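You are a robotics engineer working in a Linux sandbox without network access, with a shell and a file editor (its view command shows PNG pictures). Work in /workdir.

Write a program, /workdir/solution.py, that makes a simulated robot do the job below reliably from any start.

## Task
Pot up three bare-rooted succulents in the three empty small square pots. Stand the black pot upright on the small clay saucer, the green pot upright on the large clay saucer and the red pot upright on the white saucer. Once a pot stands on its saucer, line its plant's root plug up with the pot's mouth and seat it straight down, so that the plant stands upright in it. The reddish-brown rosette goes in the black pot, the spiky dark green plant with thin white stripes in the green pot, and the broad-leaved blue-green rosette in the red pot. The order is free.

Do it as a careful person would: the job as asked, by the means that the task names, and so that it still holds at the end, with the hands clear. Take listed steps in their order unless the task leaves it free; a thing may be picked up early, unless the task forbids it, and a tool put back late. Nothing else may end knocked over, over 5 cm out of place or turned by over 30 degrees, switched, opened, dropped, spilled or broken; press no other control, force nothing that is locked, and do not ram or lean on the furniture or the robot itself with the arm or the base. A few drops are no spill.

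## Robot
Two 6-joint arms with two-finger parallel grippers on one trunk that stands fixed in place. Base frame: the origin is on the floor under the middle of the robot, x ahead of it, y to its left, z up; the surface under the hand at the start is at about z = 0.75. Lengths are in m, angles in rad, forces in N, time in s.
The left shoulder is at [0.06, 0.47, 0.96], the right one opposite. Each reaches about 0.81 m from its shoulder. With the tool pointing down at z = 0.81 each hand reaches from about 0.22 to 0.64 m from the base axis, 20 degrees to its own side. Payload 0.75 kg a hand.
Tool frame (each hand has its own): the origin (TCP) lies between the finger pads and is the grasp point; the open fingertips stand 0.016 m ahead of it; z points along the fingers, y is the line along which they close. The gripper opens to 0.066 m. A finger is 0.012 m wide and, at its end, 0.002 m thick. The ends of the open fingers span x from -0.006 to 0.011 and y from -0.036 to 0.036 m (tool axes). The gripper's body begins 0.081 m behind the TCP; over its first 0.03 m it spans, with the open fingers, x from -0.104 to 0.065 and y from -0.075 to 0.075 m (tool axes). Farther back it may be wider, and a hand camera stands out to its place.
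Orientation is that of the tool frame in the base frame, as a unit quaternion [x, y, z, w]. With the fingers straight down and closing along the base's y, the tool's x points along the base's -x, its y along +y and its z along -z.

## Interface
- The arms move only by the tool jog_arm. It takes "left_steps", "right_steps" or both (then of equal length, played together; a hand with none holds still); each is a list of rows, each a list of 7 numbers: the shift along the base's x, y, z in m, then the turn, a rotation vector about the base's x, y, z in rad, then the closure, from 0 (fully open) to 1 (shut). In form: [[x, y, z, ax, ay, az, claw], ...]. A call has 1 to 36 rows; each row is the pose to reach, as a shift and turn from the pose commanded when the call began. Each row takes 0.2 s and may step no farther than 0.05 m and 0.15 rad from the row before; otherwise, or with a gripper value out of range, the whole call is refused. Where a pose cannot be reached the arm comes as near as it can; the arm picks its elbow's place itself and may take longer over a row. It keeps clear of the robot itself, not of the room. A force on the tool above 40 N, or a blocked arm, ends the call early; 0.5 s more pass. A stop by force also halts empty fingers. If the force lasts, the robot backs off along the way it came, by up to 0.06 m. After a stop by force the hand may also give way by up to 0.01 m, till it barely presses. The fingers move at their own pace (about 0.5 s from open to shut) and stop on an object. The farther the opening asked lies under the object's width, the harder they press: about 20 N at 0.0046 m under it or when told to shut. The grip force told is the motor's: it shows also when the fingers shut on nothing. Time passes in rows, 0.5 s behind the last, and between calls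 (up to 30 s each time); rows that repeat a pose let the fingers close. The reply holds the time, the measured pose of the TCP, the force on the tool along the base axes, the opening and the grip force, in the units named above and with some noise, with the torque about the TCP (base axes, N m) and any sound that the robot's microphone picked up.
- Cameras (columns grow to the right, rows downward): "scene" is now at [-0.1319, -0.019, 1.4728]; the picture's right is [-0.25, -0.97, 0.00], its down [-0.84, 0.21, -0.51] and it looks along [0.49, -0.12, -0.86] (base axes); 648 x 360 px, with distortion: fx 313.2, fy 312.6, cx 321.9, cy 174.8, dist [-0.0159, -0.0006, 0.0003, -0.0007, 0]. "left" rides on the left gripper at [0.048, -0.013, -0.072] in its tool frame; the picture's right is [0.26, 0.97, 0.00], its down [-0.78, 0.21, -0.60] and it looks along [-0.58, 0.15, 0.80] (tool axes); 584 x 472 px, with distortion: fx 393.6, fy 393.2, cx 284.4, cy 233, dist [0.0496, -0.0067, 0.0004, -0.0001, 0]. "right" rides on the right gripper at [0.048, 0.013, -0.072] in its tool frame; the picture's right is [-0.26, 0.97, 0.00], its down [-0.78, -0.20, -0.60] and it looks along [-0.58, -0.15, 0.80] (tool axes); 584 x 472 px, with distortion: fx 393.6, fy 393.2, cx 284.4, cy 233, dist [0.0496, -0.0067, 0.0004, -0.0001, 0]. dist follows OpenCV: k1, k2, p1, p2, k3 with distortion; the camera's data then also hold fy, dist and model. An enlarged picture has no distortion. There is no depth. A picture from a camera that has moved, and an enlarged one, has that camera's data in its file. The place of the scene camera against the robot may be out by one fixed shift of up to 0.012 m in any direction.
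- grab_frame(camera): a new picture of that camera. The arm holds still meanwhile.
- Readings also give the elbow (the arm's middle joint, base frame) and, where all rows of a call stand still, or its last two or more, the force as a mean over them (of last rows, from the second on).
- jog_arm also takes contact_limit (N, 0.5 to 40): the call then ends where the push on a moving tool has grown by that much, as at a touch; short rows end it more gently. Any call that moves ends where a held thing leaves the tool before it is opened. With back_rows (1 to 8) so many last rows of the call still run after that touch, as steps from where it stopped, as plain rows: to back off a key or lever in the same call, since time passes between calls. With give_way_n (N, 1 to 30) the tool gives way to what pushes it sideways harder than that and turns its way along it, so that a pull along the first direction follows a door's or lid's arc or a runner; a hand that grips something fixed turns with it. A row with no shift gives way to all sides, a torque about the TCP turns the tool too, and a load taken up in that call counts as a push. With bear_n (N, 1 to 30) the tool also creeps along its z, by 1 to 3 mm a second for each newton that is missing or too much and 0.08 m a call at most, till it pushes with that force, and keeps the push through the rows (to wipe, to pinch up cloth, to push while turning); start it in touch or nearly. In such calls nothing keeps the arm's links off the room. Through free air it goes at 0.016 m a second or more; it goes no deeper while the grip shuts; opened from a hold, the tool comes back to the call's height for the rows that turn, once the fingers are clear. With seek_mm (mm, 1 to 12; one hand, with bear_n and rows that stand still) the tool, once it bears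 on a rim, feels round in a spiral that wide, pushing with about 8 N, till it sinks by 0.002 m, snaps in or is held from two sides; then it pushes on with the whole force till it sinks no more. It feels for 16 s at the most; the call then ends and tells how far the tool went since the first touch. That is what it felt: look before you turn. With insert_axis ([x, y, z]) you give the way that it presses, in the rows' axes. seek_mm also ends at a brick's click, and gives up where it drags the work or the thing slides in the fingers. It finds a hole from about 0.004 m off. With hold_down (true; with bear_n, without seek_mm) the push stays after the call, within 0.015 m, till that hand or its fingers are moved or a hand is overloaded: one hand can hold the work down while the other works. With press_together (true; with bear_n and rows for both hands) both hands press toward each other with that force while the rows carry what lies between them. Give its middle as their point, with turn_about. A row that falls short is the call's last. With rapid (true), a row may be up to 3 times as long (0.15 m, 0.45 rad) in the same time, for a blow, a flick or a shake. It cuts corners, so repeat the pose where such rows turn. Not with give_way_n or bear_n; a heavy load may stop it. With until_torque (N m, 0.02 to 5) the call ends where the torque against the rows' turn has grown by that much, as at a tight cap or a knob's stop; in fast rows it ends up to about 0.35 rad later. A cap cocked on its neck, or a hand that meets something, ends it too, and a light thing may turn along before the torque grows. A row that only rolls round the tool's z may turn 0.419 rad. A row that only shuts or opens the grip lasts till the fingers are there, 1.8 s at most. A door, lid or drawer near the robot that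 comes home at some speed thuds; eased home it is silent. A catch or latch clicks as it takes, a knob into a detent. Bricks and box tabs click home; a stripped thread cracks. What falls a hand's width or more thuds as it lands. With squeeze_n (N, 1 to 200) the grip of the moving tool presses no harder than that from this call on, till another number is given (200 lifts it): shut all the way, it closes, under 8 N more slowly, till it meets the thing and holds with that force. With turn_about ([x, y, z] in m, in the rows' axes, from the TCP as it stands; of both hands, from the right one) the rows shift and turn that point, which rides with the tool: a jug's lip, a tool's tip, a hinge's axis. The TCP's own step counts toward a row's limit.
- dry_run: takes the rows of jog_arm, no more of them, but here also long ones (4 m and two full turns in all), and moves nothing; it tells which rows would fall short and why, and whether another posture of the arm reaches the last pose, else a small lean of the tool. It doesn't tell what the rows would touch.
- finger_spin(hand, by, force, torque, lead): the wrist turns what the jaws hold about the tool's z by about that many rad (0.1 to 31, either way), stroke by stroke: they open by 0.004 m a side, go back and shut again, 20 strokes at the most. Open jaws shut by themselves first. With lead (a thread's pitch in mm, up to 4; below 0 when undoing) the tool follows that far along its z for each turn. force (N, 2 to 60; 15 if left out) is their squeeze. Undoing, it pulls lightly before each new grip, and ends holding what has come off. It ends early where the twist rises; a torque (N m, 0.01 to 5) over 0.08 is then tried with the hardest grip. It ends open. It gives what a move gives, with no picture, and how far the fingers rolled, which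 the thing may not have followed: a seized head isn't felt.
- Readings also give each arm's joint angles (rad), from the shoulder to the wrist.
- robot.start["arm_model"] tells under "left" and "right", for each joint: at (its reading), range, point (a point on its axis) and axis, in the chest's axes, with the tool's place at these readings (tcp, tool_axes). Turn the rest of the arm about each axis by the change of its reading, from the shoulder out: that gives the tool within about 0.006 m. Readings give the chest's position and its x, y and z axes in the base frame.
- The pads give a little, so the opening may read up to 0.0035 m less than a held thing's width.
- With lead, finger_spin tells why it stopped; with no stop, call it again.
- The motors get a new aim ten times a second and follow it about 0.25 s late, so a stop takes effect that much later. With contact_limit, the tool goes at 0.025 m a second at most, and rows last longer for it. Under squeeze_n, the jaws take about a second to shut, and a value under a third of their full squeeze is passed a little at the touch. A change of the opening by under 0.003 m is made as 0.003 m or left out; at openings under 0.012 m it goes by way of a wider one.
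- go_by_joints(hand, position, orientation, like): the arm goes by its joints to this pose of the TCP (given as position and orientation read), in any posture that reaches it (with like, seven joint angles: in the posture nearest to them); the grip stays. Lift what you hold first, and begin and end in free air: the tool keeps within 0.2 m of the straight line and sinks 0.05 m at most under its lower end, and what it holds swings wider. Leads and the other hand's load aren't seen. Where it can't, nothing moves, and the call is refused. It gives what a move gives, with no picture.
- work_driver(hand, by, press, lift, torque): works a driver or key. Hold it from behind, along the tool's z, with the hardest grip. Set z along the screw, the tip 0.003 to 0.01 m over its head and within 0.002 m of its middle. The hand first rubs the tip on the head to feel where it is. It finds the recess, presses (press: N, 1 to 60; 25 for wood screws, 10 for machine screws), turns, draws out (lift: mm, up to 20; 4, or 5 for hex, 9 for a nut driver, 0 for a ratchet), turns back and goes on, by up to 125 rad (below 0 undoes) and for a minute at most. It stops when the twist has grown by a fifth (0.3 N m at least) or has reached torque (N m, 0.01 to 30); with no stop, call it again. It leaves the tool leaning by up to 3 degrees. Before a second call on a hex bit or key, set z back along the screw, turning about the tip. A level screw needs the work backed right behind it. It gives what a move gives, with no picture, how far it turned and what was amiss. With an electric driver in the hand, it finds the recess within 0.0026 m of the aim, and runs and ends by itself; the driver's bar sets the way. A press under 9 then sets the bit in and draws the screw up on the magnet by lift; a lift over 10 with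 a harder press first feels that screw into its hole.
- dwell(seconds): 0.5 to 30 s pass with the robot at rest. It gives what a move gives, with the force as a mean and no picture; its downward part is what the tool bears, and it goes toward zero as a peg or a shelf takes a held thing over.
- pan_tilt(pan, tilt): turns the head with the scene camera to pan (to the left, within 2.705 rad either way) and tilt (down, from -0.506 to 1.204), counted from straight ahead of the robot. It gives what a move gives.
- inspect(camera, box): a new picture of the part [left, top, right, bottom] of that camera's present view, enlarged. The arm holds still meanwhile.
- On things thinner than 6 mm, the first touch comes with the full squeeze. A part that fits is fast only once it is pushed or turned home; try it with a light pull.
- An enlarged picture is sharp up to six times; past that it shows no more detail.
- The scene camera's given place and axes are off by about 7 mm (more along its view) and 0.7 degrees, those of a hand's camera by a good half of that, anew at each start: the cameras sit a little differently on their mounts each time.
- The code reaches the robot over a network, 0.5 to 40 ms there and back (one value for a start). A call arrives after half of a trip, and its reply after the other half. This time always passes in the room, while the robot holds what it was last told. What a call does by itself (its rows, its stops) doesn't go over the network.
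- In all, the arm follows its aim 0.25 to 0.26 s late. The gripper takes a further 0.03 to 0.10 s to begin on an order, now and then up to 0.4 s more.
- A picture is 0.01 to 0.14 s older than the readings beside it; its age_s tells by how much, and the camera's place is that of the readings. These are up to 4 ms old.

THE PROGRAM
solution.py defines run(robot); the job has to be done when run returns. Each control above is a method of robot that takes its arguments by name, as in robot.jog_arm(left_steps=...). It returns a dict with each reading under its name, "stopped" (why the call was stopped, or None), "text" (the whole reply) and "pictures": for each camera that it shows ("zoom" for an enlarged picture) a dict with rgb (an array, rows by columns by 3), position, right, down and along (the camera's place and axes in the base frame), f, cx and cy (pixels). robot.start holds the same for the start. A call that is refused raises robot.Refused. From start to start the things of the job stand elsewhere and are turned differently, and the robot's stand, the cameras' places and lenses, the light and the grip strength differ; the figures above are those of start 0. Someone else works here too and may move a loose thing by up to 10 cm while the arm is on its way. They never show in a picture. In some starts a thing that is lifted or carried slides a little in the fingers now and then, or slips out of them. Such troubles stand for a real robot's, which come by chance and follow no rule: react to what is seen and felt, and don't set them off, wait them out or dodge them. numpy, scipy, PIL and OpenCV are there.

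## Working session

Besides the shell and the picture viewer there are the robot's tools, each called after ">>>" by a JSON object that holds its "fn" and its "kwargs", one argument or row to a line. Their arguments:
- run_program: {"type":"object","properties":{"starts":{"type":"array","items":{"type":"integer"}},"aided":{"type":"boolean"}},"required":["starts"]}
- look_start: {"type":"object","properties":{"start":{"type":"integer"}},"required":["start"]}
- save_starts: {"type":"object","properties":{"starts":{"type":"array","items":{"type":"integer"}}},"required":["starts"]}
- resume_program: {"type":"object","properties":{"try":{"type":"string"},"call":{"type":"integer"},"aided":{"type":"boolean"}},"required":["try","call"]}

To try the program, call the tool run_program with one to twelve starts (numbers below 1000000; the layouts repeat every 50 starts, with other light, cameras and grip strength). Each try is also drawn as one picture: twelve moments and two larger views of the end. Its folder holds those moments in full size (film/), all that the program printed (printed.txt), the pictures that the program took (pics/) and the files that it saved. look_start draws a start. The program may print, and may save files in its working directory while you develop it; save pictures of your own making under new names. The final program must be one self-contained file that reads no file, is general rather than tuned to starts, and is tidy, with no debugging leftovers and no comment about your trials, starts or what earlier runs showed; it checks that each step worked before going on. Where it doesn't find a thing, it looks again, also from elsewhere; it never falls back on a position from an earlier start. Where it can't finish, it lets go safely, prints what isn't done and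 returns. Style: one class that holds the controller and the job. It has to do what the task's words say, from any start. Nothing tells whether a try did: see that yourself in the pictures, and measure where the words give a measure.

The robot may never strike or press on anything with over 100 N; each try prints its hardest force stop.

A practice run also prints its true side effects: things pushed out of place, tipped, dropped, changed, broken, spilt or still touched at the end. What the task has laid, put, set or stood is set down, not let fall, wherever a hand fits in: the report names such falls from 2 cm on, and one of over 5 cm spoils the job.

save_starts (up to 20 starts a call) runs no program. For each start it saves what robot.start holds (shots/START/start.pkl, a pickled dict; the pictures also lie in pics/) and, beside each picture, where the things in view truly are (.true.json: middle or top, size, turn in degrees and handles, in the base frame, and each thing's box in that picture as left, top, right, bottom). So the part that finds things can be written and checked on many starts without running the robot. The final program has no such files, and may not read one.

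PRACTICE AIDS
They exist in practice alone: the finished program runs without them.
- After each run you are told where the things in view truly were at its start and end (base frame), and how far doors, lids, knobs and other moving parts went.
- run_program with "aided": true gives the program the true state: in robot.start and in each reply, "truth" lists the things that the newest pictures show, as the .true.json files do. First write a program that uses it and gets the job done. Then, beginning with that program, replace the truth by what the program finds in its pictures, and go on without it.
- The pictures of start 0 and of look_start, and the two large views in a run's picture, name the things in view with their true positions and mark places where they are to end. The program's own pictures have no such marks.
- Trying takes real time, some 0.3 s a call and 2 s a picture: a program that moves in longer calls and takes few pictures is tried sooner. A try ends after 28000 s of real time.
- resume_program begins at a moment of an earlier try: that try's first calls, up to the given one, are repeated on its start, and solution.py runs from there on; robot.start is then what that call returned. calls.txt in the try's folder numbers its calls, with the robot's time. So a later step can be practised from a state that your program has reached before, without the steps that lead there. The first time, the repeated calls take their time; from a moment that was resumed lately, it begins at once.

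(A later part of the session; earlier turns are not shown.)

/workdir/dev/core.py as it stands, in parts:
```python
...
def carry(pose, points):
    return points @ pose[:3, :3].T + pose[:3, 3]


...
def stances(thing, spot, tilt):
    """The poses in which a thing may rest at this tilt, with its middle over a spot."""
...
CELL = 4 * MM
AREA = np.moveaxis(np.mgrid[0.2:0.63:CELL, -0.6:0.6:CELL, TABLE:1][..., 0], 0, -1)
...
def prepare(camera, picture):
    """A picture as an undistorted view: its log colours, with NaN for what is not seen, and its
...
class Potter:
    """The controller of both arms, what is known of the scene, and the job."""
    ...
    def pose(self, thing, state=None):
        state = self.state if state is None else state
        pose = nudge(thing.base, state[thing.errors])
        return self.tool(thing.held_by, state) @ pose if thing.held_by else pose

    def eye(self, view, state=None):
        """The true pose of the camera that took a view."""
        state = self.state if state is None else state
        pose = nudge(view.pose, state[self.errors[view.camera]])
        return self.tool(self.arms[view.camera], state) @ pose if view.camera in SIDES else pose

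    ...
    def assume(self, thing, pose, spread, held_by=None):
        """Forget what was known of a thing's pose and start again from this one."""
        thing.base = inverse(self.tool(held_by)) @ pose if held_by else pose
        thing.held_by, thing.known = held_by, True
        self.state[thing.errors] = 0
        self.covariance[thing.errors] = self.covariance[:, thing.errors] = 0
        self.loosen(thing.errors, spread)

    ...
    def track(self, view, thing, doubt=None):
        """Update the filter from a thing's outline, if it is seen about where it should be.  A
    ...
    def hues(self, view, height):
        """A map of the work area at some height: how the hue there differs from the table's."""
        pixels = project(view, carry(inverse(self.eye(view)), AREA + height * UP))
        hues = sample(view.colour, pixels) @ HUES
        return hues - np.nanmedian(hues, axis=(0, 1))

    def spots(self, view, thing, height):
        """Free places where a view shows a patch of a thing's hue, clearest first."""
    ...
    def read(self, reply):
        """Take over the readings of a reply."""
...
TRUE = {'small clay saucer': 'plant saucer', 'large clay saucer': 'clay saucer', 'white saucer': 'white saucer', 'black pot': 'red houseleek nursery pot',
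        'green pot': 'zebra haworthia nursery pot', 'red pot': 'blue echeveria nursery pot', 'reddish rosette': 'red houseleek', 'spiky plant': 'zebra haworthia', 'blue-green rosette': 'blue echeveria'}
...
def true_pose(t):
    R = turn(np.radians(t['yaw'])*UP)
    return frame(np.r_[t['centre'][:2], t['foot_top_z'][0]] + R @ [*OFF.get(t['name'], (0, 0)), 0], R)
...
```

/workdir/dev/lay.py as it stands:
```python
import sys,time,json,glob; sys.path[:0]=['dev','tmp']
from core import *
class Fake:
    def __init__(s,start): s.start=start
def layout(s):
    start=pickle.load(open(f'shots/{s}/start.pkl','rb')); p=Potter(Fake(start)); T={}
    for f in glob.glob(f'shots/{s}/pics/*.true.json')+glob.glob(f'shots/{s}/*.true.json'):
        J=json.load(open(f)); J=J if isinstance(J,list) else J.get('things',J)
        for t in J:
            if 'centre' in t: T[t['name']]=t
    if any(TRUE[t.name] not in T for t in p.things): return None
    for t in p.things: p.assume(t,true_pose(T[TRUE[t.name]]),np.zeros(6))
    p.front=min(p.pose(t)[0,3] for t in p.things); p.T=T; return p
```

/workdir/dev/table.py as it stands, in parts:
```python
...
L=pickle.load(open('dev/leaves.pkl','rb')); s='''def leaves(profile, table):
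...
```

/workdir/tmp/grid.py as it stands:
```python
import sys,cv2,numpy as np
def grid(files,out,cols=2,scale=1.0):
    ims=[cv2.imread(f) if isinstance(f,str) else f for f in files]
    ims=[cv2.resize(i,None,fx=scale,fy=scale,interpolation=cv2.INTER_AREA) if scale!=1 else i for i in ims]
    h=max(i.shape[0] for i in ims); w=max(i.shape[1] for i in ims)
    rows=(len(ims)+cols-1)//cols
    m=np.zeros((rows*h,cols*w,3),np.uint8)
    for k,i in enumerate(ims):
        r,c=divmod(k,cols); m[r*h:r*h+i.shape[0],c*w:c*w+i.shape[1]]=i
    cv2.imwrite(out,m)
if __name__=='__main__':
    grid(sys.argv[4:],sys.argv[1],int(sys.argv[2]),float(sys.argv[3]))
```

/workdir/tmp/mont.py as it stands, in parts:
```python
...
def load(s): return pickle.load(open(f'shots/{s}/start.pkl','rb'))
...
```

```bash
cd /workdir; python3 dev/lg.py 042_start170 92 195 v | cut -c1-230 | grep -v "^1[5-8][0-9] [lL]"; python3 tmp/grid.py tmp/g.png 2 1.0 runs/042_start168/v004.jpg runs/042_start168/v031.jpg runs/042_start168/v033.jpg runs/042_start170/v131.jpg; ls runs/042_start168/*.jpg | head -8
```

```text
92 s: HOU 110 0.78 [-2.1 0.3 0.1|-0|t1/0]; HOU 110 0.78 [-2.1 0.3 0.1|-0|t1/0]
92 FOUND wS[-4.6 0.3 0.1|0] lS[-4.2 0.6 0|0] sS[-4.1 0.4 0.5|0|t1/0] rP[-5.0 0 0|1] gP[-4.3 0.2 0.0|0] bP[-2.3 1.1 -0.6|0|t1/0] ECH[-4.6 0.1 0|1] HAW[-4.4 0.2 0.1|1] HOU[-2.1 0.3 0.1|-0|t1/0]
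92 PICK rP right cost 0.45 side 90 pitch 0.25 rel yaw 128 [0.378, -0.383, 0.779] yaw 143.0 tilt 0 foot 0.75
95 r: F 65 0.91 ; rP 126 0.52 [11.6 47.7 0|-0]; rP? 125 0.69 [7.0 42.7 0.1|-2|t3/0]
97 r: F 65 0.95 ; ECH 21 0.00 [-5.9 -0.3 0|1]; rP 151 1.00 [7.2 36.6 0.0|3|t3/0]; rP? 151 1.00 [7.0 37.8 -0.1|-3|t4/0]
99 r: F 65 0.94 ; rP 165 0.92 [7.1 34.9 0.1|3|t4/0]; rP? 166 0.93 [7.4 35.2 0.0|2|t5/0]
102 r: F 65 0.94 ; rP 152 0.94 [6.5 32.7 -0.1|3|t4/0]; rP? 152 0.94 [6.9 33.6 -0.1|3|t4/0]
103 GRIP 1.0 47.0
105 r: F 28 0.93 ; rP 124 0.97 [5.5 34.1 -0.6|2|t4/1]; rP? 124 0.94 [5.5 34.2 -0.7|2|t4/1]
105 PLACE rP right cost 0.45 side 90 pitch 0.25 rel yaw 134 [0.363, -0.43, 0.794] yaw 145.0 tilt 1 foot 0.765
110 r: F 29 0.86 ; wS 2 0.00 [-5.9 -1.0 0.1|0]; rP 125 0.83 [-6.1 44.7 0.7|5|t1/5]; rP? 126 0.83 [-5.8 44.6 0.7|5|t1/5]
114 r: F 29 0.86 ; wS 53 0.23 [-5.4 -0.1 0.1|0]; rP 126 0.85 [-10.8 43.8 1.5|5|t0/5]; rP? 128 0.82 [-10.1 43.9 1.2|4|t0/5]
115 s: wS 178 0.79 [-6.1 -1.0 0.1|0]; rP 76 0.00 [-10.8 43.8 1.5|5|t0/5]
117 r: F 29 0.90 ; wS 48 0.25 [-6.1 -0.9 0.1|0]; rP 128 0.81 [-10.2 43.6 0.3|5|t1/5]; rP? 130 0.80 [-9.5 43.7 -0.1|4|t1/5]
119 RELEASE [0.565, -0.233, 0.786] yaw 25.0 tilt 6 foot 0.754
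120 GRIP 0 65.9
121 PLACED rP right cost 0.45 side 90 pitch 0.25 rel yaw 0 [0.565, -0.229, 0.785] yaw 23.0 tilt 4 foot 0.754
121 SURVEY
125 s: wS 226 0.74 [-6.2 -1.3 0.1|0]; wS 226 0.74 [-6.2 -1.3 0.1|0]
125 s124: lS 204 0.93 [-5.0 -0.4 0.0|0]; sS 93 0.89 [-4.4 -0.6 0.5|0|t1/0]
126 s: rP 188 0.04 [-11.1 38.2 -0.1|6|t0/4]; rP 188 0.34 [-14.9 21.0 0.7|14|t15/4]
127 s: rP 188 0.66 [-3.5 -1.5 0.0|2|t0/4]; rP 188 0.65 [-3.7 -1.5 0.0|1|t0/4]
128 s: rP 188 0.65 [1.2 -3.2 -4.0|2|t0/4]; rP 188 0.65 [1.1 -3.2 -4.0|2|t0/4]
129 s: rP 188 0.34 [-21.4 -5.0 14.8|-24|t91/4]; rP 188 0.70 [-23.0 2.7 20.7|-37|t90/4]
129 s127: rP 188 0.66 [-3.5 -1.5 0.0|2|t0/4]
129 s124: gP 188 0.99 [-5.4 -0.5 0.0|0]; bP 77 0.91 [-2.5 0.3 -0.7|-0|t1/0]; ECH 226 0.84 [-5.9 -0.6 0|1]; HAW 288 0.77 [-5.1 -0.5 0.1|1]; HOU 110 0.74 [-2.3 -0.3 0.0|-0|t2/0]
129 FOUND wS[-6.2 -1.1 0.0|0] lS[-5.0 -0.3 0.0|0] sS[-4.4 -0.4 0.5|0|t1/0] rP[-3.5 -1.5 0.0|2|t0/4] gP[-5.4 -0.5 0.0|0] bP[-2.5 0.3 -0.7|-0|t1/0] ECH[-5.9 -0.6 0|1] HAW[-5.1 -0.5 0.1|1] HOU[-2.3 -0.3 0.0|-0|t2/0]
129 PICK rP right cost 0.40 side 0 pitch 0.25 rel yaw -0 [0.565, -0.229, 0.785] yaw 23.0 tilt 4 foot 0.754
131 r: F 65 0.70 ; wS 80 0.23 [-6.1 -1.1 0.0|0]; rP 192 0.14 [-3.3 -1.2 0.1|2|t0/4]; rP? 131 0.37 [-0.8 3.9 0.0|4|t1/4]
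131 BACKOUT rP right cost 0.40 side 0 pitch 0.25 rel yaw -0 [0.565, -0.229, 0.785] yaw 23.0 tilt 4 foot 0.754
132 GRIP 0 65.9
133 SURVEY
136 s: wS 199 0.83 [-6.2 -1.2 0.0|0]; wS 199 0.83 [-6.2 -1.2 0.0|0]
136 s135: lS 204 0.93 [-5.0 -0.3 0.0|0]; sS 93 0.88 [-4.4 -0.4 0.5|0|t1/0]
137 s: rP 188 0.94 [-3.6 -3.1 -0.2|-0|t4/4]; rP 188 0.94 [-3.6 -3.1 -0.2|-0|t4/4]
137 s135: gP 188 0.97 [-5.3 -0.3 0.0|0]; bP 76 0.88 [-2.6 0.6 -0.7|0|t1/0]; ECH 226 0.83 [-5.7 -0.4 0|1]; HAW 287 0.69 [-5.0 -0.3 0.1|1]; HOU 108 0.71 [-2.4 -0.1 0.0|-0|t2/0]
137 FOUND wS[-6.0 -0.9 0.0|0] lS[-4.9 0 0.0|0] sS[-4.5 -0.1 0.5|0|t1/0] rP[-3.6 -3.1 -0.2|-0|t4/4] gP[-5.3 -0.3 0.0|0] bP[-2.6 0.5 -0.7|0|t1/0] ECH[-5.7 -0.4 0|1] HAW[-5.0 -0.3 0.1|1] HOU[-2.3 -0.1 0.0|-0|t2/0]
137 PICK rP right cost 0.68 side 0 pitch 0.25 rel yaw -3 [0.565, -0.229, 0.785] yaw 23.0 tilt 4 foot 0.754
139 r: F 65 0.73 ; wS 67 0.31 [-5.9 -0.9 0.0|0]; rP 184 0.15 [-3.4 -2.8 -0.3|-0|t4/4]; rP? 130 0.37 [-2.8 0.9 -0.2|3|t4/4]
139 BACKOUT rP right cost 0.68 side 0 pitch 0.25 rel yaw -3 [0.565, -0.229, 0.785] yaw 23.0 tilt 4 foot 0.754
140 GRIP 0 65.9
141 SURVEY
144 s: wS 199 0.83 [-6.0 -0.9 0.0|0]; wS 199 0.83 [-6.0 -0.9 0.0|0]
144 s143: lS 204 0.93 [-4.9 0 0.0|0]; sS 93 0.88 [-4.5 -0.1 0.5|0|t1/0]
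145 s: rP 188 0.95 [-3.5 -3.4 -0.4|-0|t4/4]; rP 188 0.95 [-3.5 -3.4 -0.4|-0|t4/4]
145 s143: gP 188 0.99 [-5.3 -0.3 0.0|0]; bP 77 0.85 [-2.6 0.6 -0.7|0|t1/0]; ECH 226 0.76 [-5.7 -0.4 0|1]; HAW 288 0.73 [-5.0 -0.2 0.1|1]; HOU 109 0.71 [-2.3 0 0.1|-0|t2/0]
145 FOUND wS[-6.0 -0.9 0.0|0] lS[-4.9 0 0.0|0] sS[-4.5 -0.1 0.5|0|t1/0] rP[-3.5 -3.4 -0.4|-0|t4/4] gP[-5.3 -0.3 0.0|0] bP[-2.6 0.6 -0.7|0|t1/0] ECH[-5.7 -0.4 0|1] HAW[-5.0 -0.3 0.1|1] HOU[-2.3 0 0.0|-0|t2/0]
145 PICK rP right cost 0.70 side 0 pitch 0.45 rel yaw -3 [0.565, -0.229, 0.785] yaw 23.0 tilt 4 foot 0.754
147 r: F 65 0.67 ; wS 115 0.27 [-6.1 -0.8 0.0|0]; rP 136 0.37 [-3.3 -2.9 -0.4|-0|t4/4]; rP? 137 0.37 [-3.0 0.3 -0.4|-0|t4/4]
147 BACKOUT rP right cost 0.70 side 0 pitch 0.45 rel yaw -3 [0.565, -0.229, 0.785] yaw 23.0 tilt 4 foot 0.754
148 GRIP 0 65.9
149 SURVEY
152 s: wS 200 0.83 [-6.0 -0.8 0.0|0]; wS 200 0.83 [-6.0 -0.8 0.0|0]
152 s151: lS 204 0.93 [-4.9 0 0.0|0]; sS 93 0.91 [-4.5 -0.1 0.6|0|t1/0]
153 s: rP 188 0.94 [-3.3 -3.5 -0.6|-0|t4/4]; rP 188 0.94 [-3.3 -3.5 -0.6|-0|t4/4]
153 s151: gP 188 0.96 [-5.3 -0.2 0.0|0]; bP 77 0.88 [-2.6 0.6 -0.7|0|t1/0]; ECH 226 0.82 [-5.7 -0.4 0|1]; HAW 288 0.73 [-5.1 -0.2 0.1|1]; HOU 109 0.73 [-2.3 0 0.1|-0|t2/0]
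153 FOUND wS[-6.0 -0.8 0.0|0] lS[-4.9 0 0.0|0] sS[-4.5 -0.1 0.5|0|t1/0] rP[-3.3 -3.5 -0.6|-0|t4/4] gP[-5.3 -0.3 0.0|0] bP[-2.6 0.6 -0.7|0|t1/0] ECH[-5.8 -0.4 0|1] HAW[-5.1 -0.2 0.1|1] HOU[-2.3 0 0.0|-0|t2/0]
153 PICK gP left cost 0.98 side 270 pitch 0.45 rel yaw -12 [0.353, 094, 0.779] yaw -165.0 tilt 0 foot 0.75
167 GRIP 1.0 46.1
169 PLACE gP left cost 0.98 side 270 pitch 0.45 rel yaw -13 [0.353, 096, 0.797] yaw -165.0 tilt 1 foot 0.768
175 s: lS 146 0.92 [-5.7 -0.2 0.3|0]; gP 55 0.98 [-3.3 -0.3 -0.5|-1|t1/0]
182 RELEASE [0.522, 0.027, 0.787] yaw -133.0 tilt 1 foot 0.758
183 GRIP 0 65.9
184 PLACED gP left cost 0.98 side 270 pitch 0.45 rel yaw 0 [0.522, 0.027, 0.787] yaw -133.0 tilt 0 foot 0.758
184 SURVEY
187 s: wS 188 0.76 [-5.9 -0.9 0.1|0]
188 s: lS 197 0.94 [-6.0 0 0.9|0|t1/0]; lS 197 0.94 [-6.0 0 0.9|0|t1/0]
188 s187: sS 93 0.90 [-4.6 -0.3 0.4|0|t1/0]; rP 188 0.91 [-3.0 -3.6 -0.6|-0|t4/4]
189 s: gP 188 0.98 [-3.7 0 -0.5|-0|t1/0]; gP 188 0.98 [-3.7 0 -0.5|-0|t1/0]
189 s187: bP 76 0.85 [-2.7 0.4 -0.7|0|t1/0]; ECH 224 0.83 [-5.1 -0.9 -0.4|2]; HAW 288 0.71 [-5.0 -0.7 0.1|1]; HOU 108 0.77 [-2.5 -0.2 0.0|-0|t2/0]
189 FOUND wS[-5.8 -1.0 0.1|0] lS[-5.9 0 0.9|0|t1/0] sS[-4.5 -0.3 0.4|0|t1/0] rP[-3.0 -3.6 -0.5|-0|t4/4] gP[-3.7 0 -0.5|-0|t1/0] bP[-2.7 0.3 -0.7|0|t1/0] ECH[-5.2 -0.9 -0.4|2] HAW[-5.1 -0.7 0.1|1] HOU[-2.4 -0.2 0.0|-0|t2/0]
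189 PICK rP right cost 0.99 side 0 pitch 0.25 rel yaw -2 [0.565, -0.229, 0.785] yaw 23.0 tilt 4 foot 0.754
191 r: F 65 0.73 ; wS 63 0.30 [-5.8 -1.0 0.1|0]; rP 130 0.34 [-2.8 -3.2 -0.6|0|t4/4]; rP? 119 0.83 [-2.2 0.3 -0.6|0|t4/4]
runs/042_start168/v005.jpg
runs/042_start168/v006.jpg
runs/042_start168/v007.jpg
runs/042_start168/v008.jpg
runs/042_start168/v009.jpg
runs/042_start168/v010.jpg
runs/042_start168/v011.jpg
runs/042_start168/v012.jpg[ WARN:0@0.018] global loadsave.cpp:275 findDecoder imread_('runs/042_start168/v004.jpg'): can't open/read file: check file path/integrity
Traceback (most recent call last):
  File "/workdir/tmp/grid.py", line 12, in <module>
    grid(sys.argv[4:],sys.argv[1],int(sys.argv[2]),float(sys.argv[3]))
    ~~~~^^^^^^^^^^^^^^^^^^^^^^^^^^^^^^^^^^^^^^^^^^^^^^^^^^^^^^^^^^^^^^
  File "/workdir/tmp/grid.py", line 5, in grid
    h=max(i.shape[0] for i in ims); w=max(i.shape[1] for i in ims)
  File "/workdir/tmp/grid.py", line 5, in <genexpr>
    h=max(i.shape[0] for i in ims); w=max(i.shape[1] for i in ims)
          ^^^^^^^
AttributeError: 'NoneType' object has no attribute 'shape'
```

View /workdir/tmp/g.png

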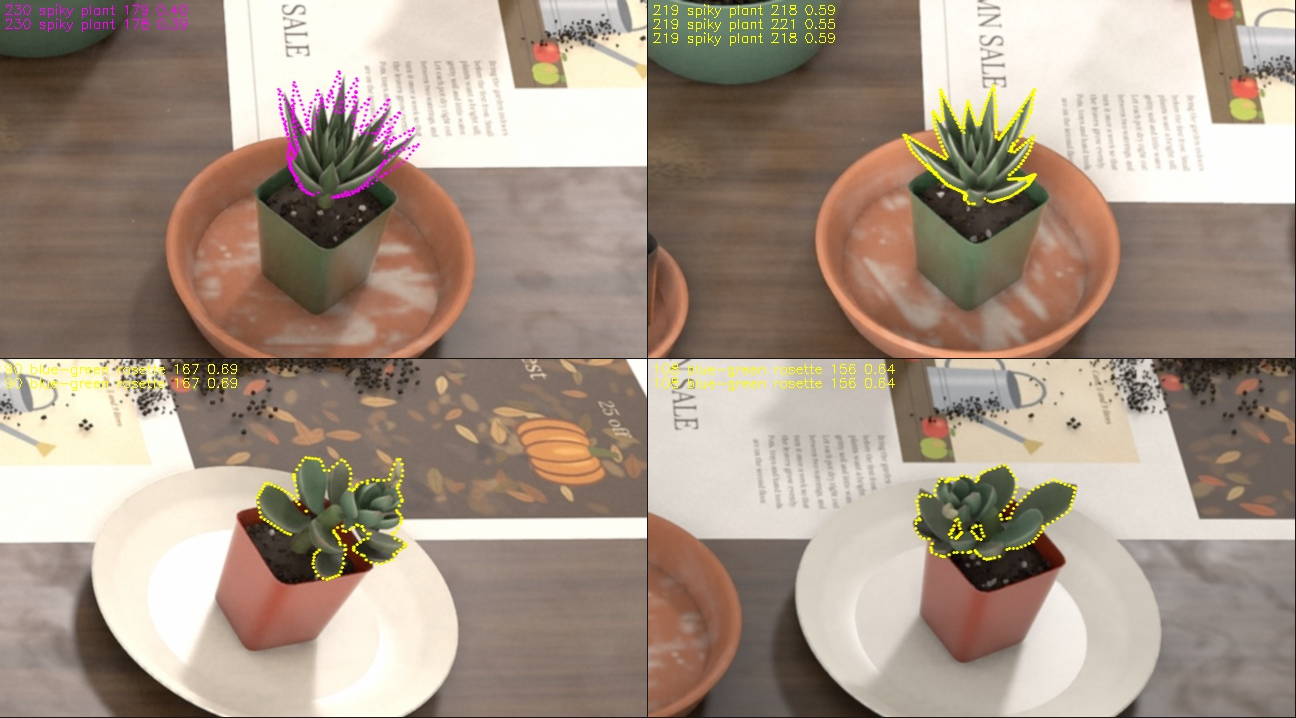

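```bash
cd /workdir; export OMP_NUM_THREADS=1; cat > tmp/t47.py <<'EOF'
import sys,glob,pickle
sys.path[:0]=['/workdir/dev']
from lay import *
run=glob.glob('/workdir/runs/'+sys.argv[1])[0]
st,calls=pickle.load(open(run+'/tap.pkl','rb'))
r=[r for n,kw,r in calls if n=='grab_frame' and kw['camera']=='scene'][0]; pic=r['pictures']['scene']; rgb=cv2.imdecode(pic['rgb'],1); v=prepare('scene',dict(pic,rgb=rgb))
p=Potter(Fake(st)); t=p.things[8]
height = carry(stances(t, np.zeros(3), 0)[0], t.middle)[2]; print(height)
h=p.hues(v,height); ims=[np.uint8(np.clip(128+np.nan_to_num(h[...,k])*s,0,255))[::-1,::-1] for k,s in enumerate((400,400,128))]
misses=(h-t.hue)/[0.05 + 0.2 * abs(t.hue[0]), 0.06, 0.5]; patch=np.nan_to_num(np.exp(-.5*(misses**2).sum(-1))); ims.append(np.uint8(255*patch)[::-1,::-1])
im=np.vstack([np.hstack(ims[:2]),np.hstack(ims[2:])]); im=cv2.cvtColor(cv2.resize(im,None,fx=2.16,fy=2.16),cv2.COLOR_GRAY2BGR)
big=cv2.resize(rgb[...,::-1],(im.shape[1],720)); cv2.imwrite('tmp/g.png',np.vstack([big[150:560],im]))
i=np.argmin(np.hypot(*(AREA[...,:2]-[.254,.205]).transpose(2,0,1))); i=np.unravel_index(i,AREA.shape[:2]); print(np.round(h[i[0]-3:i[0]+6,i[1]].T,2).tolist())
EOF
python3 tmp/t47.py 042_start168
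```

```text
0.0647776191421802
[[-0.07, -0.04, 0.06, 0.12, 0.13, 0.12, 0.07, 0.09, 0.08], [-0.05, -0.09, -0.02, 0.04, 0.13, 0.24, 0.23, 0.36, 0.37], [-0.9, -0.7, -0.78, -0.57, -0.42, -0.36, -0.18, -0.3, -0.18]]
```

View /workdir/tmp/g.png

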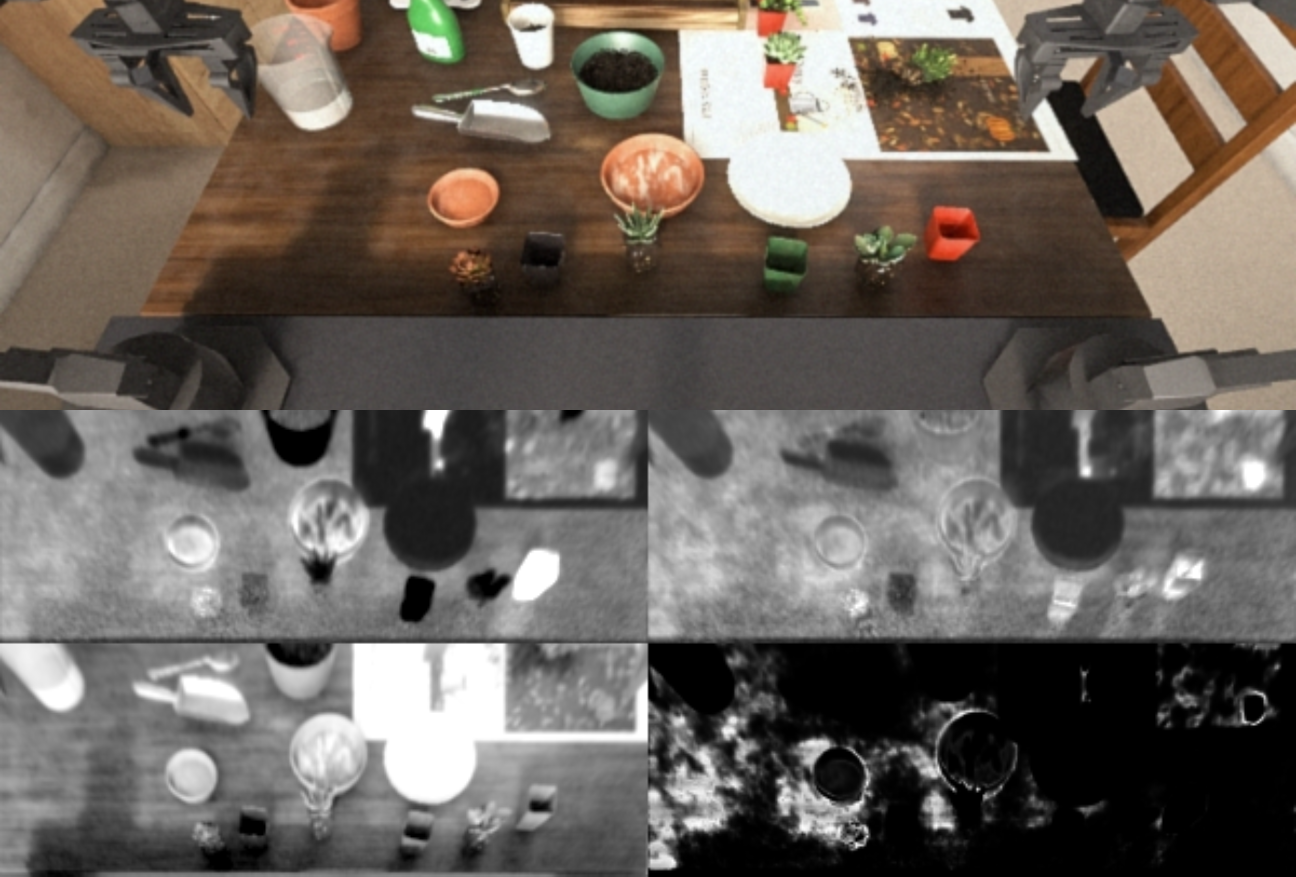

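```bash
cd /workdir; export OMP_NUM_THREADS=1; cat > dev/ov2.py <<'EOF'
import sys,glob,pickle,re
sys.path[:0]=['/workdir/dev']
from core import *
out={}
for run in sorted(glob.glob('/workdir/runs/0*')):
    s=int(run.split('start')[1])
    if s in out: continue
    try: st,calls=pickle.load(open(run+'/tap.pkl','rb'))
    except: continue
    T={t['name']:t for t in st.get('truth',[]) if 'centre' in t}; tilted=False
    for n,kw,r in calls[:12]:
        for t in r.get('truth',[]):
            if 'centre' in t: T[t['name']]=t
        tilted|=n=='pan_tilt'
        if n=='grab_frame' and kw['camera']=='scene' and tilted:
            if all(v in T for v in TRUE.values()): out[s]=(r['pictures']['scene'],{k:T[v] for k,v in TRUE.items()})
            break
pickle.dump(out,open('dev/ov2.pkl','wb')); print(len(out),sorted(out))
EOF
python3 dev/ov2.py; cat > tmp/t48.py <<'EOF'
import sys,glob,pickle
sys.path[:0]=['/workdir/dev']
from lay import *
D=pickle.load(open('dev/ov2.pkl','rb')); p=layout(0)
V={s:prepare('scene',dict(pic,rgb=cv2.imdecode(pic['rgb'],1))) for s,(pic,T) in D.items()}
def bench(spots,which=range(9)):
    for k in which:
        t=p.things[k]; height=carry(stances(t,np.zeros(3),0)[0],t.middle)[2]; R=[]
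        for s,(pic,T) in D.items():
            for j,o in enumerate(p.things): o.base=true_pose(T[o.name]); o.known=j<k
            S=spots(V[s],t,height); c=carry(t.base,t.middle)[:2]
            d=[np.hypot(*(x[:2]-c)) for x in S]; r=[i for i,x in enumerate(d) if x<0.014+t.radius/4]
            R.append((r[0] if r else 99,s))
        print('%-20s'%t.name,'first %d/%d'%(sum(r==0 for r,s in R),len(R)),[x for x in sorted(R)[::-1][:8] if x[0]])
if __name__=='__main__': bench(p.spots)
EOF
python3 tmp/t48.py
```

```text
91 [1, 2, 3, 4, 5, 8, 9, 12, 13, 16, 17, 50, 51, 52, 53, 54, 55, 56, 57, 58, 59, 60, 61, 62, 63, 64, 65, 66, 67, 68, 69, 70, 71, 72, 73, 74, 75, 76, 100, 101, 102, 103, 104, 105, 106, 107, 108, 109, 110, 111, 112, 113, 114, 115, 116, 117, 118, 119, 120, 121, 122, 123, 125, 127, 128, 129, 150, 151, 152, 153, 154, 155, 156, 157, 158, 159, 160, 161, 162, 163, 164, 165, 166, 167, 168, 169, 170, 171, 172, 173, 174]
white saucer         first 50/91 [(99, 172), (99, 171), (99, 170), (99, 164), (99, 160), (99, 155), (99, 125), (99, 120)]
large clay saucer    first 85/91 [(99, 115), (99, 102), (99, 58), (99, 54), (99, 51), (99, 50)]
small clay saucer    first 55/91 [(99, 171), (99, 168), (99, 167), (99, 156), (99, 155), (99, 152), (99, 151), (99, 125)]
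red pot              first 34/91 [(99, 172), (99, 169), (99, 168), (99, 167), (99, 165), (99, 164), (99, 159), (99, 158)]
green pot            first 35/91 [(99, 168), (99, 167), (99, 166), (99, 160), (99, 155), (99, 152), (99, 122), (99, 120)]
black pot            first 51/91 [(99, 171), (99, 166), (99, 164), (99, 162), (99, 160), (99, 156), (99, 155), (99, 152)]
blue-green rosette   first 19/91 [(99, 171), (99, 166), (99, 164), (99, 162), (99, 160), (99, 151), (99, 125), (99, 114)]
spiky plant          first 42/91 [(99, 151), (99, 110), (99, 101), (99, 57), (99, 54), (99, 1), (4, 104), (4, 60)]
reddish rosette      first 45/91 [(99, 170), (99, 168), (99, 156), (99, 151), (99, 114), (99, 110), (99, 106), (99, 101)]
```

```bash
cd /workdir; export OMP_NUM_THREADS=1; cat > tmp/t48.py <<'EOF'
import sys,glob,pickle,os
sys.path[:0]=['/workdir/dev']
from lay import *
D=pickle.load(open('dev/ov2.pkl','rb')); p=layout(0)
V={s:prepare('scene',dict(pic,rgb=cv2.imdecode(pic['rgb'],1))) for s,(pic,T) in D.items()}
if not os.path.exists('tmp/ovpose.pkl'):
    P={}
    for s,(pic,T) in D.items():
        q=layout(0)
        for o in q.things: q.assume(o,true_pose(T[o.name]),np.zeros(6))
        ok=[q.track(V[s],q.things[k]) for k in (1,2,3,4,0,5,1,2,3)]; P[s]=q.eye(V[s])
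        if sum(ok)<7: print(s,ok)
    pickle.dump(P,open('tmp/ovpose.pkl','wb'))
for s,P in pickle.load(open('tmp/ovpose.pkl','rb')).items(): V[s].pose=P
def bench(spots,which=range(9)):
    for k in which:
        t=p.things[k]; height=carry(stances(t,np.zeros(3),0)[0],t.middle)[2]; R=[]; E=[]
        for s,(pic,T) in D.items():
            for j,o in enumerate(p.things): o.base=true_pose(T[o.name]); o.known=j<k
            S=spots(V[s],t,height); c=carry(t.base,t.middle)[:2]
            d=[np.hypot(*(x[:2]-c)) for x in S]; r=[i for i,x in enumerate(d) if x<0.014+t.radius/3]
            R.append((r[0] if r else 99,s)); E+=[d[r[0]]*1e3] if r else []
        print('%-20s'%t.name,'first %d/%d'%(sum(r==0 for r,s in R),len(R)),'err',np.percentile(E,[50,90,100]),[x for x in sorted(R)[::-1][:8] if x[0]])
if __name__=='__main__': bench(p.spots)
EOF
python3 tmp/t48.py
```

```text
white saucer         first 61/91 err [18.1 33.8 42.1] [(99, 172), (99, 170), (99, 120), (99, 112), (99, 105), (99, 104), (99, 71), (99, 70)]
large clay saucer    first 87/91 err [ 8.6 25.8 38.5] [(99, 115), (99, 102), (99, 58), (99, 50)]
small clay saucer    first 76/91 err [15.3 23.4 25.2] [(99, 115), (1, 172), (1, 164), (1, 157), (1, 156), (1, 150), (1, 121), (1, 119)]
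red pot              first 53/91 err [22.  24.6 24.8] [(99, 173), (99, 172), (99, 168), (99, 125), (99, 122), (99, 112), (99, 109), (99, 106)]
green pot            first 60/91 err [21.2 23.9 24.7] [(99, 153), (99, 120), (99, 103), (99, 53), (99, 12), (99, 3), (4, 110), (4, 60)]
black pot            first 88/91 err [17.6 22.1 24.1] [(99, 105), (1, 154), (1, 110)]
blue-green rosette   first 24/91 err [12.6 16.2 19.5] [(2, 172), (2, 161), (2, 155), (2, 113), (2, 105), (2, 101), (2, 63), (2, 50)]
spiky plant          first 47/91 err [ 4.6  8.1 10. ] [(4, 160), (4, 104), (3, 168), (3, 155), (3, 110), (3, 105), (3, 67), (3, 65)]
reddish rosette      first 57/91 err [ 4.4  9.9 21.8] [(99, 168), (99, 66), (99, 56), (6, 157), (5, 164), (5, 121), (5, 69), (4, 155)]
```

```bash
cd /workdir; export OMP_NUM_THREADS=1; cat > tmp/t49.py <<'EOF'
from t48 import *
from t48 import p
def local(h,size):
    small=np.nan_to_num(h[::3,::3]); m=ndimage.median_filter(small,(size,size,1),mode='reflect'); return cv2.resize(m,h.shape[1::-1])
for k in range(9):
    t=p.things[k]; height=carry(stances(t,np.zeros(3),0)[0],t.middle)[2]; G=[];L=[];B=[];X=[]
    for s,(pic,T) in D.items():
        h=p.hues(V[s],height); hl=h-local(h,13); c=carry(true_pose(T[t.name]),t.middle)[:2]; d=np.hypot(*(AREA[...,:2]-c).transpose(2,0,1)); m=d<.6*t.radius
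        G.append(np.nanmedian(h[m],axis=0)); L.append(np.nanmedian(hl[m],axis=0))
        rough=ndimage.gaussian_filter(np.abs(np.nan_to_num(h[...,2]-ndimage.median_filter(h[...,2],3))),3); X.append([rough[m].mean(),np.median(rough)])
        for j,o in enumerate(p.things): o.known=False
        S=[x[:2]-c for x in p.spots(V[s],t,height) if np.hypot(*(x[:2]-c))<.05]; B+=S[:1]
    f=lambda a:np.round(a,2).tolist()
    print('%-18s'%t.name,t.hue,'G',f(np.mean(G,0)),f(np.std(G,0)),'L',f(np.mean(L,0)),f(np.std(L,0)),'bias',np.mean(B,0)*1e3,np.std(B,0)*1e3,len(B),'rough',np.round(np.percentile(X,[5,50],axis=0),3).tolist())
EOF
cd /workdir; PYTHONPATH=tmp python3 tmp/t49.py
```

```text
Traceback (most recent call last):
  File "/workdir/tmp/t49.py", line 1, in <module>
    from t48 import *
  File "/workdir/tmp/t48.py", line 3, in <module>
    from lay import *
  File "/workdir/dev/lay.py", line 2, in <module>
    from core import *
  File "/workdir/dev/core.py", line 15, in <module>
    import cv2
ModuleNotFoundError: No module named 'cv2'
```

```bash
cd /workdir; export OMP_NUM_THREADS=1; python3 tmp/t49.py
```

```text
white saucer       (-0.24, -0.2, 1.1) G [-0.2, -0.16, 1.11] [0.03, 0.04, 0.09] L [-0.0, -0.01, 0.01] [0.01, 0.01, 0.01] bias [15.6 -5.5] [13.6  5.8] 83 rough [[0.0, 0.003], [0.0, 0.004]]
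large clay saucer  (0.18, 0.05, 0.55) G [0.14, 0.04, 0.6] [0.05, 0.03, 0.06] L [-0.0, -0.02, 0.23] [0.02, 0.01, 0.04] bias [ 0.4 -3.7] [11.5  9. ] 88 rough [[0.008, 0.003], [0.012, 0.005]]
small clay saucer  (0.25, 0.11, 0.5) G [0.3, 0.15, 0.43] [0.04, 0.02, 0.08] L [0.23, 0.09, 0.46] [0.05, 0.03, 0.06] bias [2.1 1.2] [10.5 11.7] 91 rough [[0.003, 0.003], [0.004, 0.004]]
red pot            (0.82, 0.19, -0.1) G [0.94, 0.2, -0.77] [0.05, 0.04, 0.15] L [0.94, 0.21, -0.73] [0.05, 0.05, 0.19] bias [-10.7   8.7] [15.5 11.3] 91 rough [[0.012, 0.004], [0.017, 0.005]]
green pot          (-0.49, 0.12, -0.3) G [-0.48, 0.17, -0.96] [0.05, 0.03, 0.14] L [-0.47, 0.17, -0.85] [0.06, 0.04, 0.16] bias [ 2.9 -3.3] [21.1  5.5] 91 rough [[0.012, 0.004], [0.017, 0.005]]
black pot          (-0.11, -0.15, -0.8) G [-0.1, -0.14, -1.32] [0.02, 0.02, 0.15] L [-0.11, -0.15, -1.16] [0.02, 0.04, 0.17] bias [13.4 -0.2] [10.6  3.3] 91 rough [[0.013, 0.004], [0.018, 0.005]]
blue-green rosette (-0.34, 0.04, 0.1) G [-0.29, 0.06, -0.05] [0.02, 0.02, 0.13] L [-0.27, 0.08, -0.02] [0.03, 0.03, 0.18] bias [10.3 -3. ] [4.2 3.9] 91 rough [[0.026, 0.004], [0.038, 0.005]]
spiky plant        (-0.32, 0.04, -0.1) G [-0.27, 0.06, -0.16] [0.02, 0.02, 0.19] L [-0.28, 0.04, -0.03] [0.03, 0.03, 0.23] bias [ 4.3 -0.9] [2.7 1.8] 91 rough [[0.026, 0.004], [0.039, 0.005]]
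reddish rosette    (0.13, 0.16, -0.3) G [0.14, 0.19, -0.35] [0.02, 0.02, 0.18] L [0.11, 0.17, -0.19] [0.02, 0.04, 0.23] bias [2.8 0.2] [4.2 4.1] 88 rough [[0.015, 0.004], [0.025, 0.005]]
```

```bash
cd /workdir; export OMP_NUM_THREADS=1; cat > tmp/t50.py <<'EOF'
from t48 import *
from t48 import p
HUE=[(-0.2,-0.16,1.1),(0.16,0.05,0.6),(0.3,0.15,0.45),(0.9,0.2,-0.5),(-0.48,0.15,-0.7),(-0.1,-0.14,-1.1),(-0.3,0.06,0),(-0.28,0.06,-0.15),(0.14,0.19,-0.35)]
for t,h in zip(p.things,HUE): t.hue=h
def make(share,w,sg):
  def spots(view,thing,height):
    self=p
    hues=self.hues(view,height)
    misses=(hues-thing.hue)/[0.05 + 0.2 * abs(thing.hue[0]), sg, 0.5]
    patch = np.nan_to_num(np.exp(-0.5 * np.sum(misses ** 2, axis=-1)))
    if thing.support:
        grey=np.nan_to_num(hues[...,2]); rough=ndimage.gaussian_filter(np.abs(grey-ndimage.median_filter(grey,3)),2)
        patch*=np.minimum(rough/0.015,1)
    radius=thing.radius/CELL*(share if thing.support else 1)
    d=np.hypot(*np.mgrid[-40:41,-40:41])/radius; inner,outer=d<1,(d>1)&(d<1.5)
    score=cv2.filter2D(np.float32(patch),-1,inner/inner.sum()-w*outer/outer.sum(),borderType=cv2.BORDER_CONSTANT)
    peaks = (score == ndimage.maximum_filter(score, 9)) & (score > 0.03)
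    taken = [self.pose(other)[:3, 3] for other in self.things if other.known and other.kin != thing.kin]
    return [spot for spot in AREA[peaks][np.argsort(-score[peaks])] if all(np.hypot(*(spot - place)[:2]) > 0.035 for place in taken)][:7]
  return spots
for a in ((.8,.7,.06),(.8,1,.08)):
    print(a); bench(make(*a))
EOF
python3 tmp/t50.py
```

```text
(0.8, 0.7, 0.06)
white saucer         first 82/91 err [10.5 16.8 31. ] [(99, 115), (2, 168), (2, 105), (1, 118), (1, 104), (1, 74), (1, 65), (1, 55)]
large clay saucer    first 88/91 err [ 8.5 14.6 32. ] [(4, 50), (2, 58), (1, 115)]
small clay saucer    first 90/91 err [ 5.  10.  19.2] [(2, 115)]
red pot              first 91/91 err [12.2 21.3 24.8] []
green pot            first 91/91 err [ 9.1 14.  22.4] []
black pot            first 91/91 err [ 9.  11.3 13.2] []
blue-green rosette   first 77/91 err [ 8.9 14.9 16.2] [(1, 172), (1, 165), (1, 163), (1, 161), (1, 157), (1, 113), (1, 102), (1, 101)]
spiky plant          first 91/91 err [ 7.1  9.9 11.8] []
reddish rosette      first 90/91 err [ 3.1  5.4 12. ] [(1, 128)]
(0.8, 1, 0.08)
white saucer         first 82/91 err [ 9.8 13.5 27.2] [(99, 115), (1, 168), (1, 105), (1, 104), (1, 74), (1, 67), (1, 65), (1, 55)]
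large clay saucer    first 88/91 err [ 8.2 13.9 32.3] [(5, 50), (2, 58), (1, 115)]
small clay saucer    first 90/91 err [ 5.   9.2 19.2] [(2, 115)]
red pot              first 89/91 err [12.7 21.3 24.7] [(1, 123), (1, 61)]
green pot            first 91/91 err [ 9.5 13.3 22.4] []
black pot            first 91/91 err [ 9.1 12.  13.2] []
blue-green rosette   first 78/91 err [ 8.9 14.9 17. ] [(1, 172), (1, 165), (1, 161), (1, 157), (1, 117), (1, 102), (1, 101), (1, 76)]
spiky plant          first 91/91 err [ 6.9  9.6 10.7] []
reddish rosette      first 90/91 err [ 3.2  5.4 12. ] [(1, 168)]
```

```bash
cd /workdir; export OMP_NUM_THREADS=1; cat > tmp/t51.py <<'EOF'
from t48 import *
from t48 import p
ims=[]
for s in (115,50,58,105):
    pic,T=D[s]; h=p.hues(V[s],.01)
    for t in p.things[:3]:
        c=true_pose(T[t.name])[:2,3]; m=np.hypot(*(AREA[...,:2]-c).transpose(2,0,1))<.8*t.radius; print(s,t.name,np.round(np.nanpercentile(h[m],[20,50,80],axis=0).T,2).tolist())
    ims.append(cv2.imdecode(pic['rgb'],1)[...,::-1])
cv2.imwrite('tmp/g.png',np.vstack([np.hstack(ims[:2]),np.hstack(ims[2:])]))
EOF
python3 tmp/t51.py
```

```text
115 white saucer [[-0.32, -0.32, -0.32], [-0.29, -0.29, -0.29], [0.95, 0.95, 0.95]]
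115 large clay saucer [[-0.2, -0.08, 0.13], [-0.06, -0.01, 0.06], [0.49, 0.67, 0.78]]
115 small clay saucer [[-0.01, 0.04, 0.18], [0.05, 0.08, 0.1], [0.43, 0.58, 0.62]]
50 white saucer [[-0.18, -0.18, -0.18], [-0.18, -0.18, -0.18], [0.7, 0.7, 0.7]]
50 large clay saucer [[-0.18, -0.15, 0.04], [-0.11, -0.01, 0.08], [0.44, 0.61, 0.67]]
50 small clay saucer [[0.06, 0.1, 0.19], [0.07, 0.12, 0.14], [0.34, 0.41, 0.44]]
58 white saucer [[-0.26, -0.26, -0.25], [-0.23, -0.23, -0.23], [0.99, 0.99, 0.99]]
58 large clay saucer [[-0.03, 0.05, 0.13], [-0.06, -0.01, 0.03], [0.49, 0.67, 0.75]]
58 small clay saucer [[0.16, 0.23, 0.26], [0.04, 0.09, 0.11], [0.36, 0.48, 0.55]]
105 white saucer [[-0.16, -0.15, -0.15], [-0.08, -0.07, -0.07], [1.1, 1.12, 1.13]]
105 large clay saucer [[0.12, 0.21, 0.28], [0.03, 0.08, 0.12], [0.34, 0.46, 0.61]]
105 small clay saucer [[0.29, 0.33, 0.34], [0.13, 0.15, 0.17], [0.27, 0.33, 0.38]]
```

View /workdir/tmp/g.png

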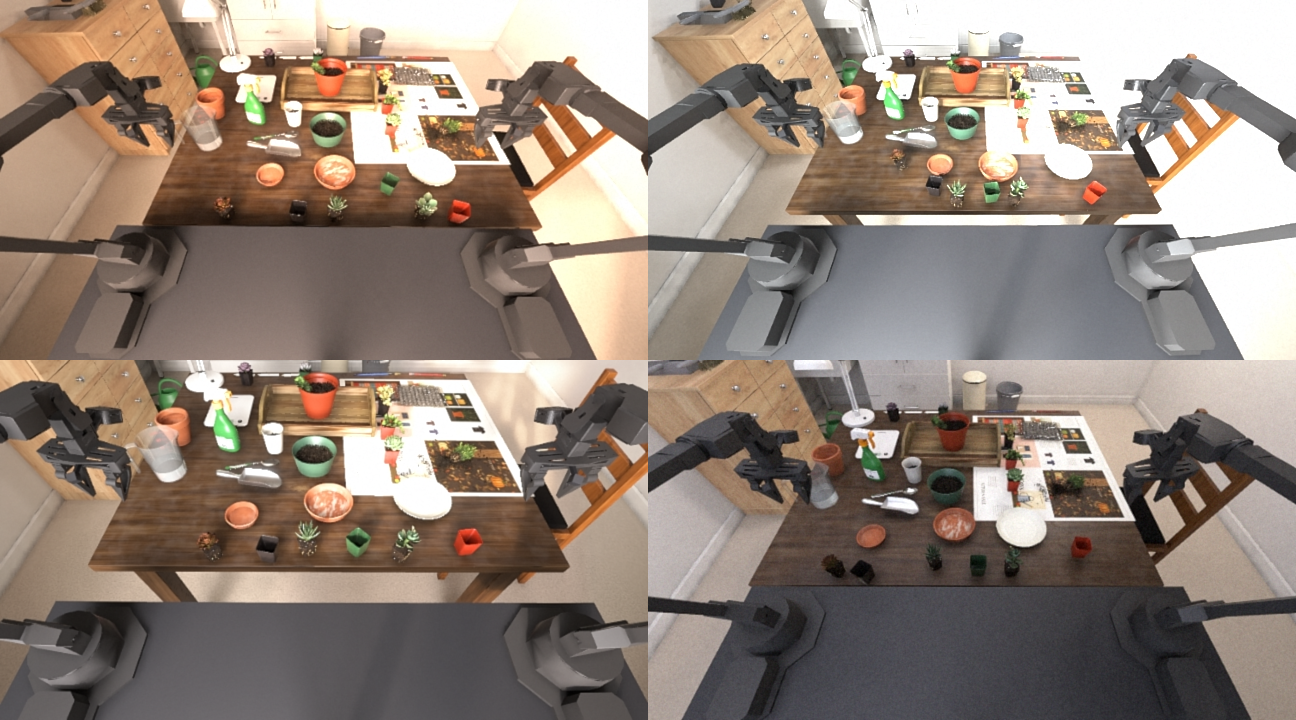

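```bash
cd /workdir; export OMP_NUM_THREADS=1; python3 - <<'EOF'
s=open('tmp/t50.py').read()
s=s.replace("/[0.05 + 0.2 * abs(thing.hue[0]), sg, 0.5]","/([0.05 + 0.2 * abs(thing.hue[0]), .07, 0.5] if thing.support else sg)")
s=s.replace("for a in ((.8,.7,.06),(.8,1,.08)):\n    print(a); bench(make(*a))","for a in ((.8,.8,(.18,.13,.3)),(.8,.8,(.25,.15,.25)),(.8,1,(.25,.15,.3))):\n    print(a); bench(make(*a),range(3))")
open('tmp/t52.py','w').write(s)
EOF
python3 tmp/t52.py
```

```text
(0.8, 0.8, (0.18, 0.13, 0.3))
white saucer         first 90/91 err [10.2 14.6 19.6] [(1, 105)]
large clay saucer    first 90/91 err [ 7.6 10.2 12.4] [(1, 50)]
small clay saucer    first 91/91 err [ 4.5  7.1 11.2] []
(0.8, 0.8, (0.25, 0.15, 0.25))
white saucer         first 90/91 err [10.8 15.1 22.4] [(1, 105)]
large clay saucer    first 91/91 err [ 8.1 10.4 12.4] []
small clay saucer    first 91/91 err [ 4.2  6.  11.2] []
(0.8, 1, (0.25, 0.15, 0.3))
white saucer         first 89/91 err [ 9.8 14.6 19.6] [(1, 105), (1, 64)]
large clay saucer    first 91/91 err [ 8.  10.4 12.4] []
small clay saucer    first 91/91 err [ 4.5  7.1 11.2] []
```

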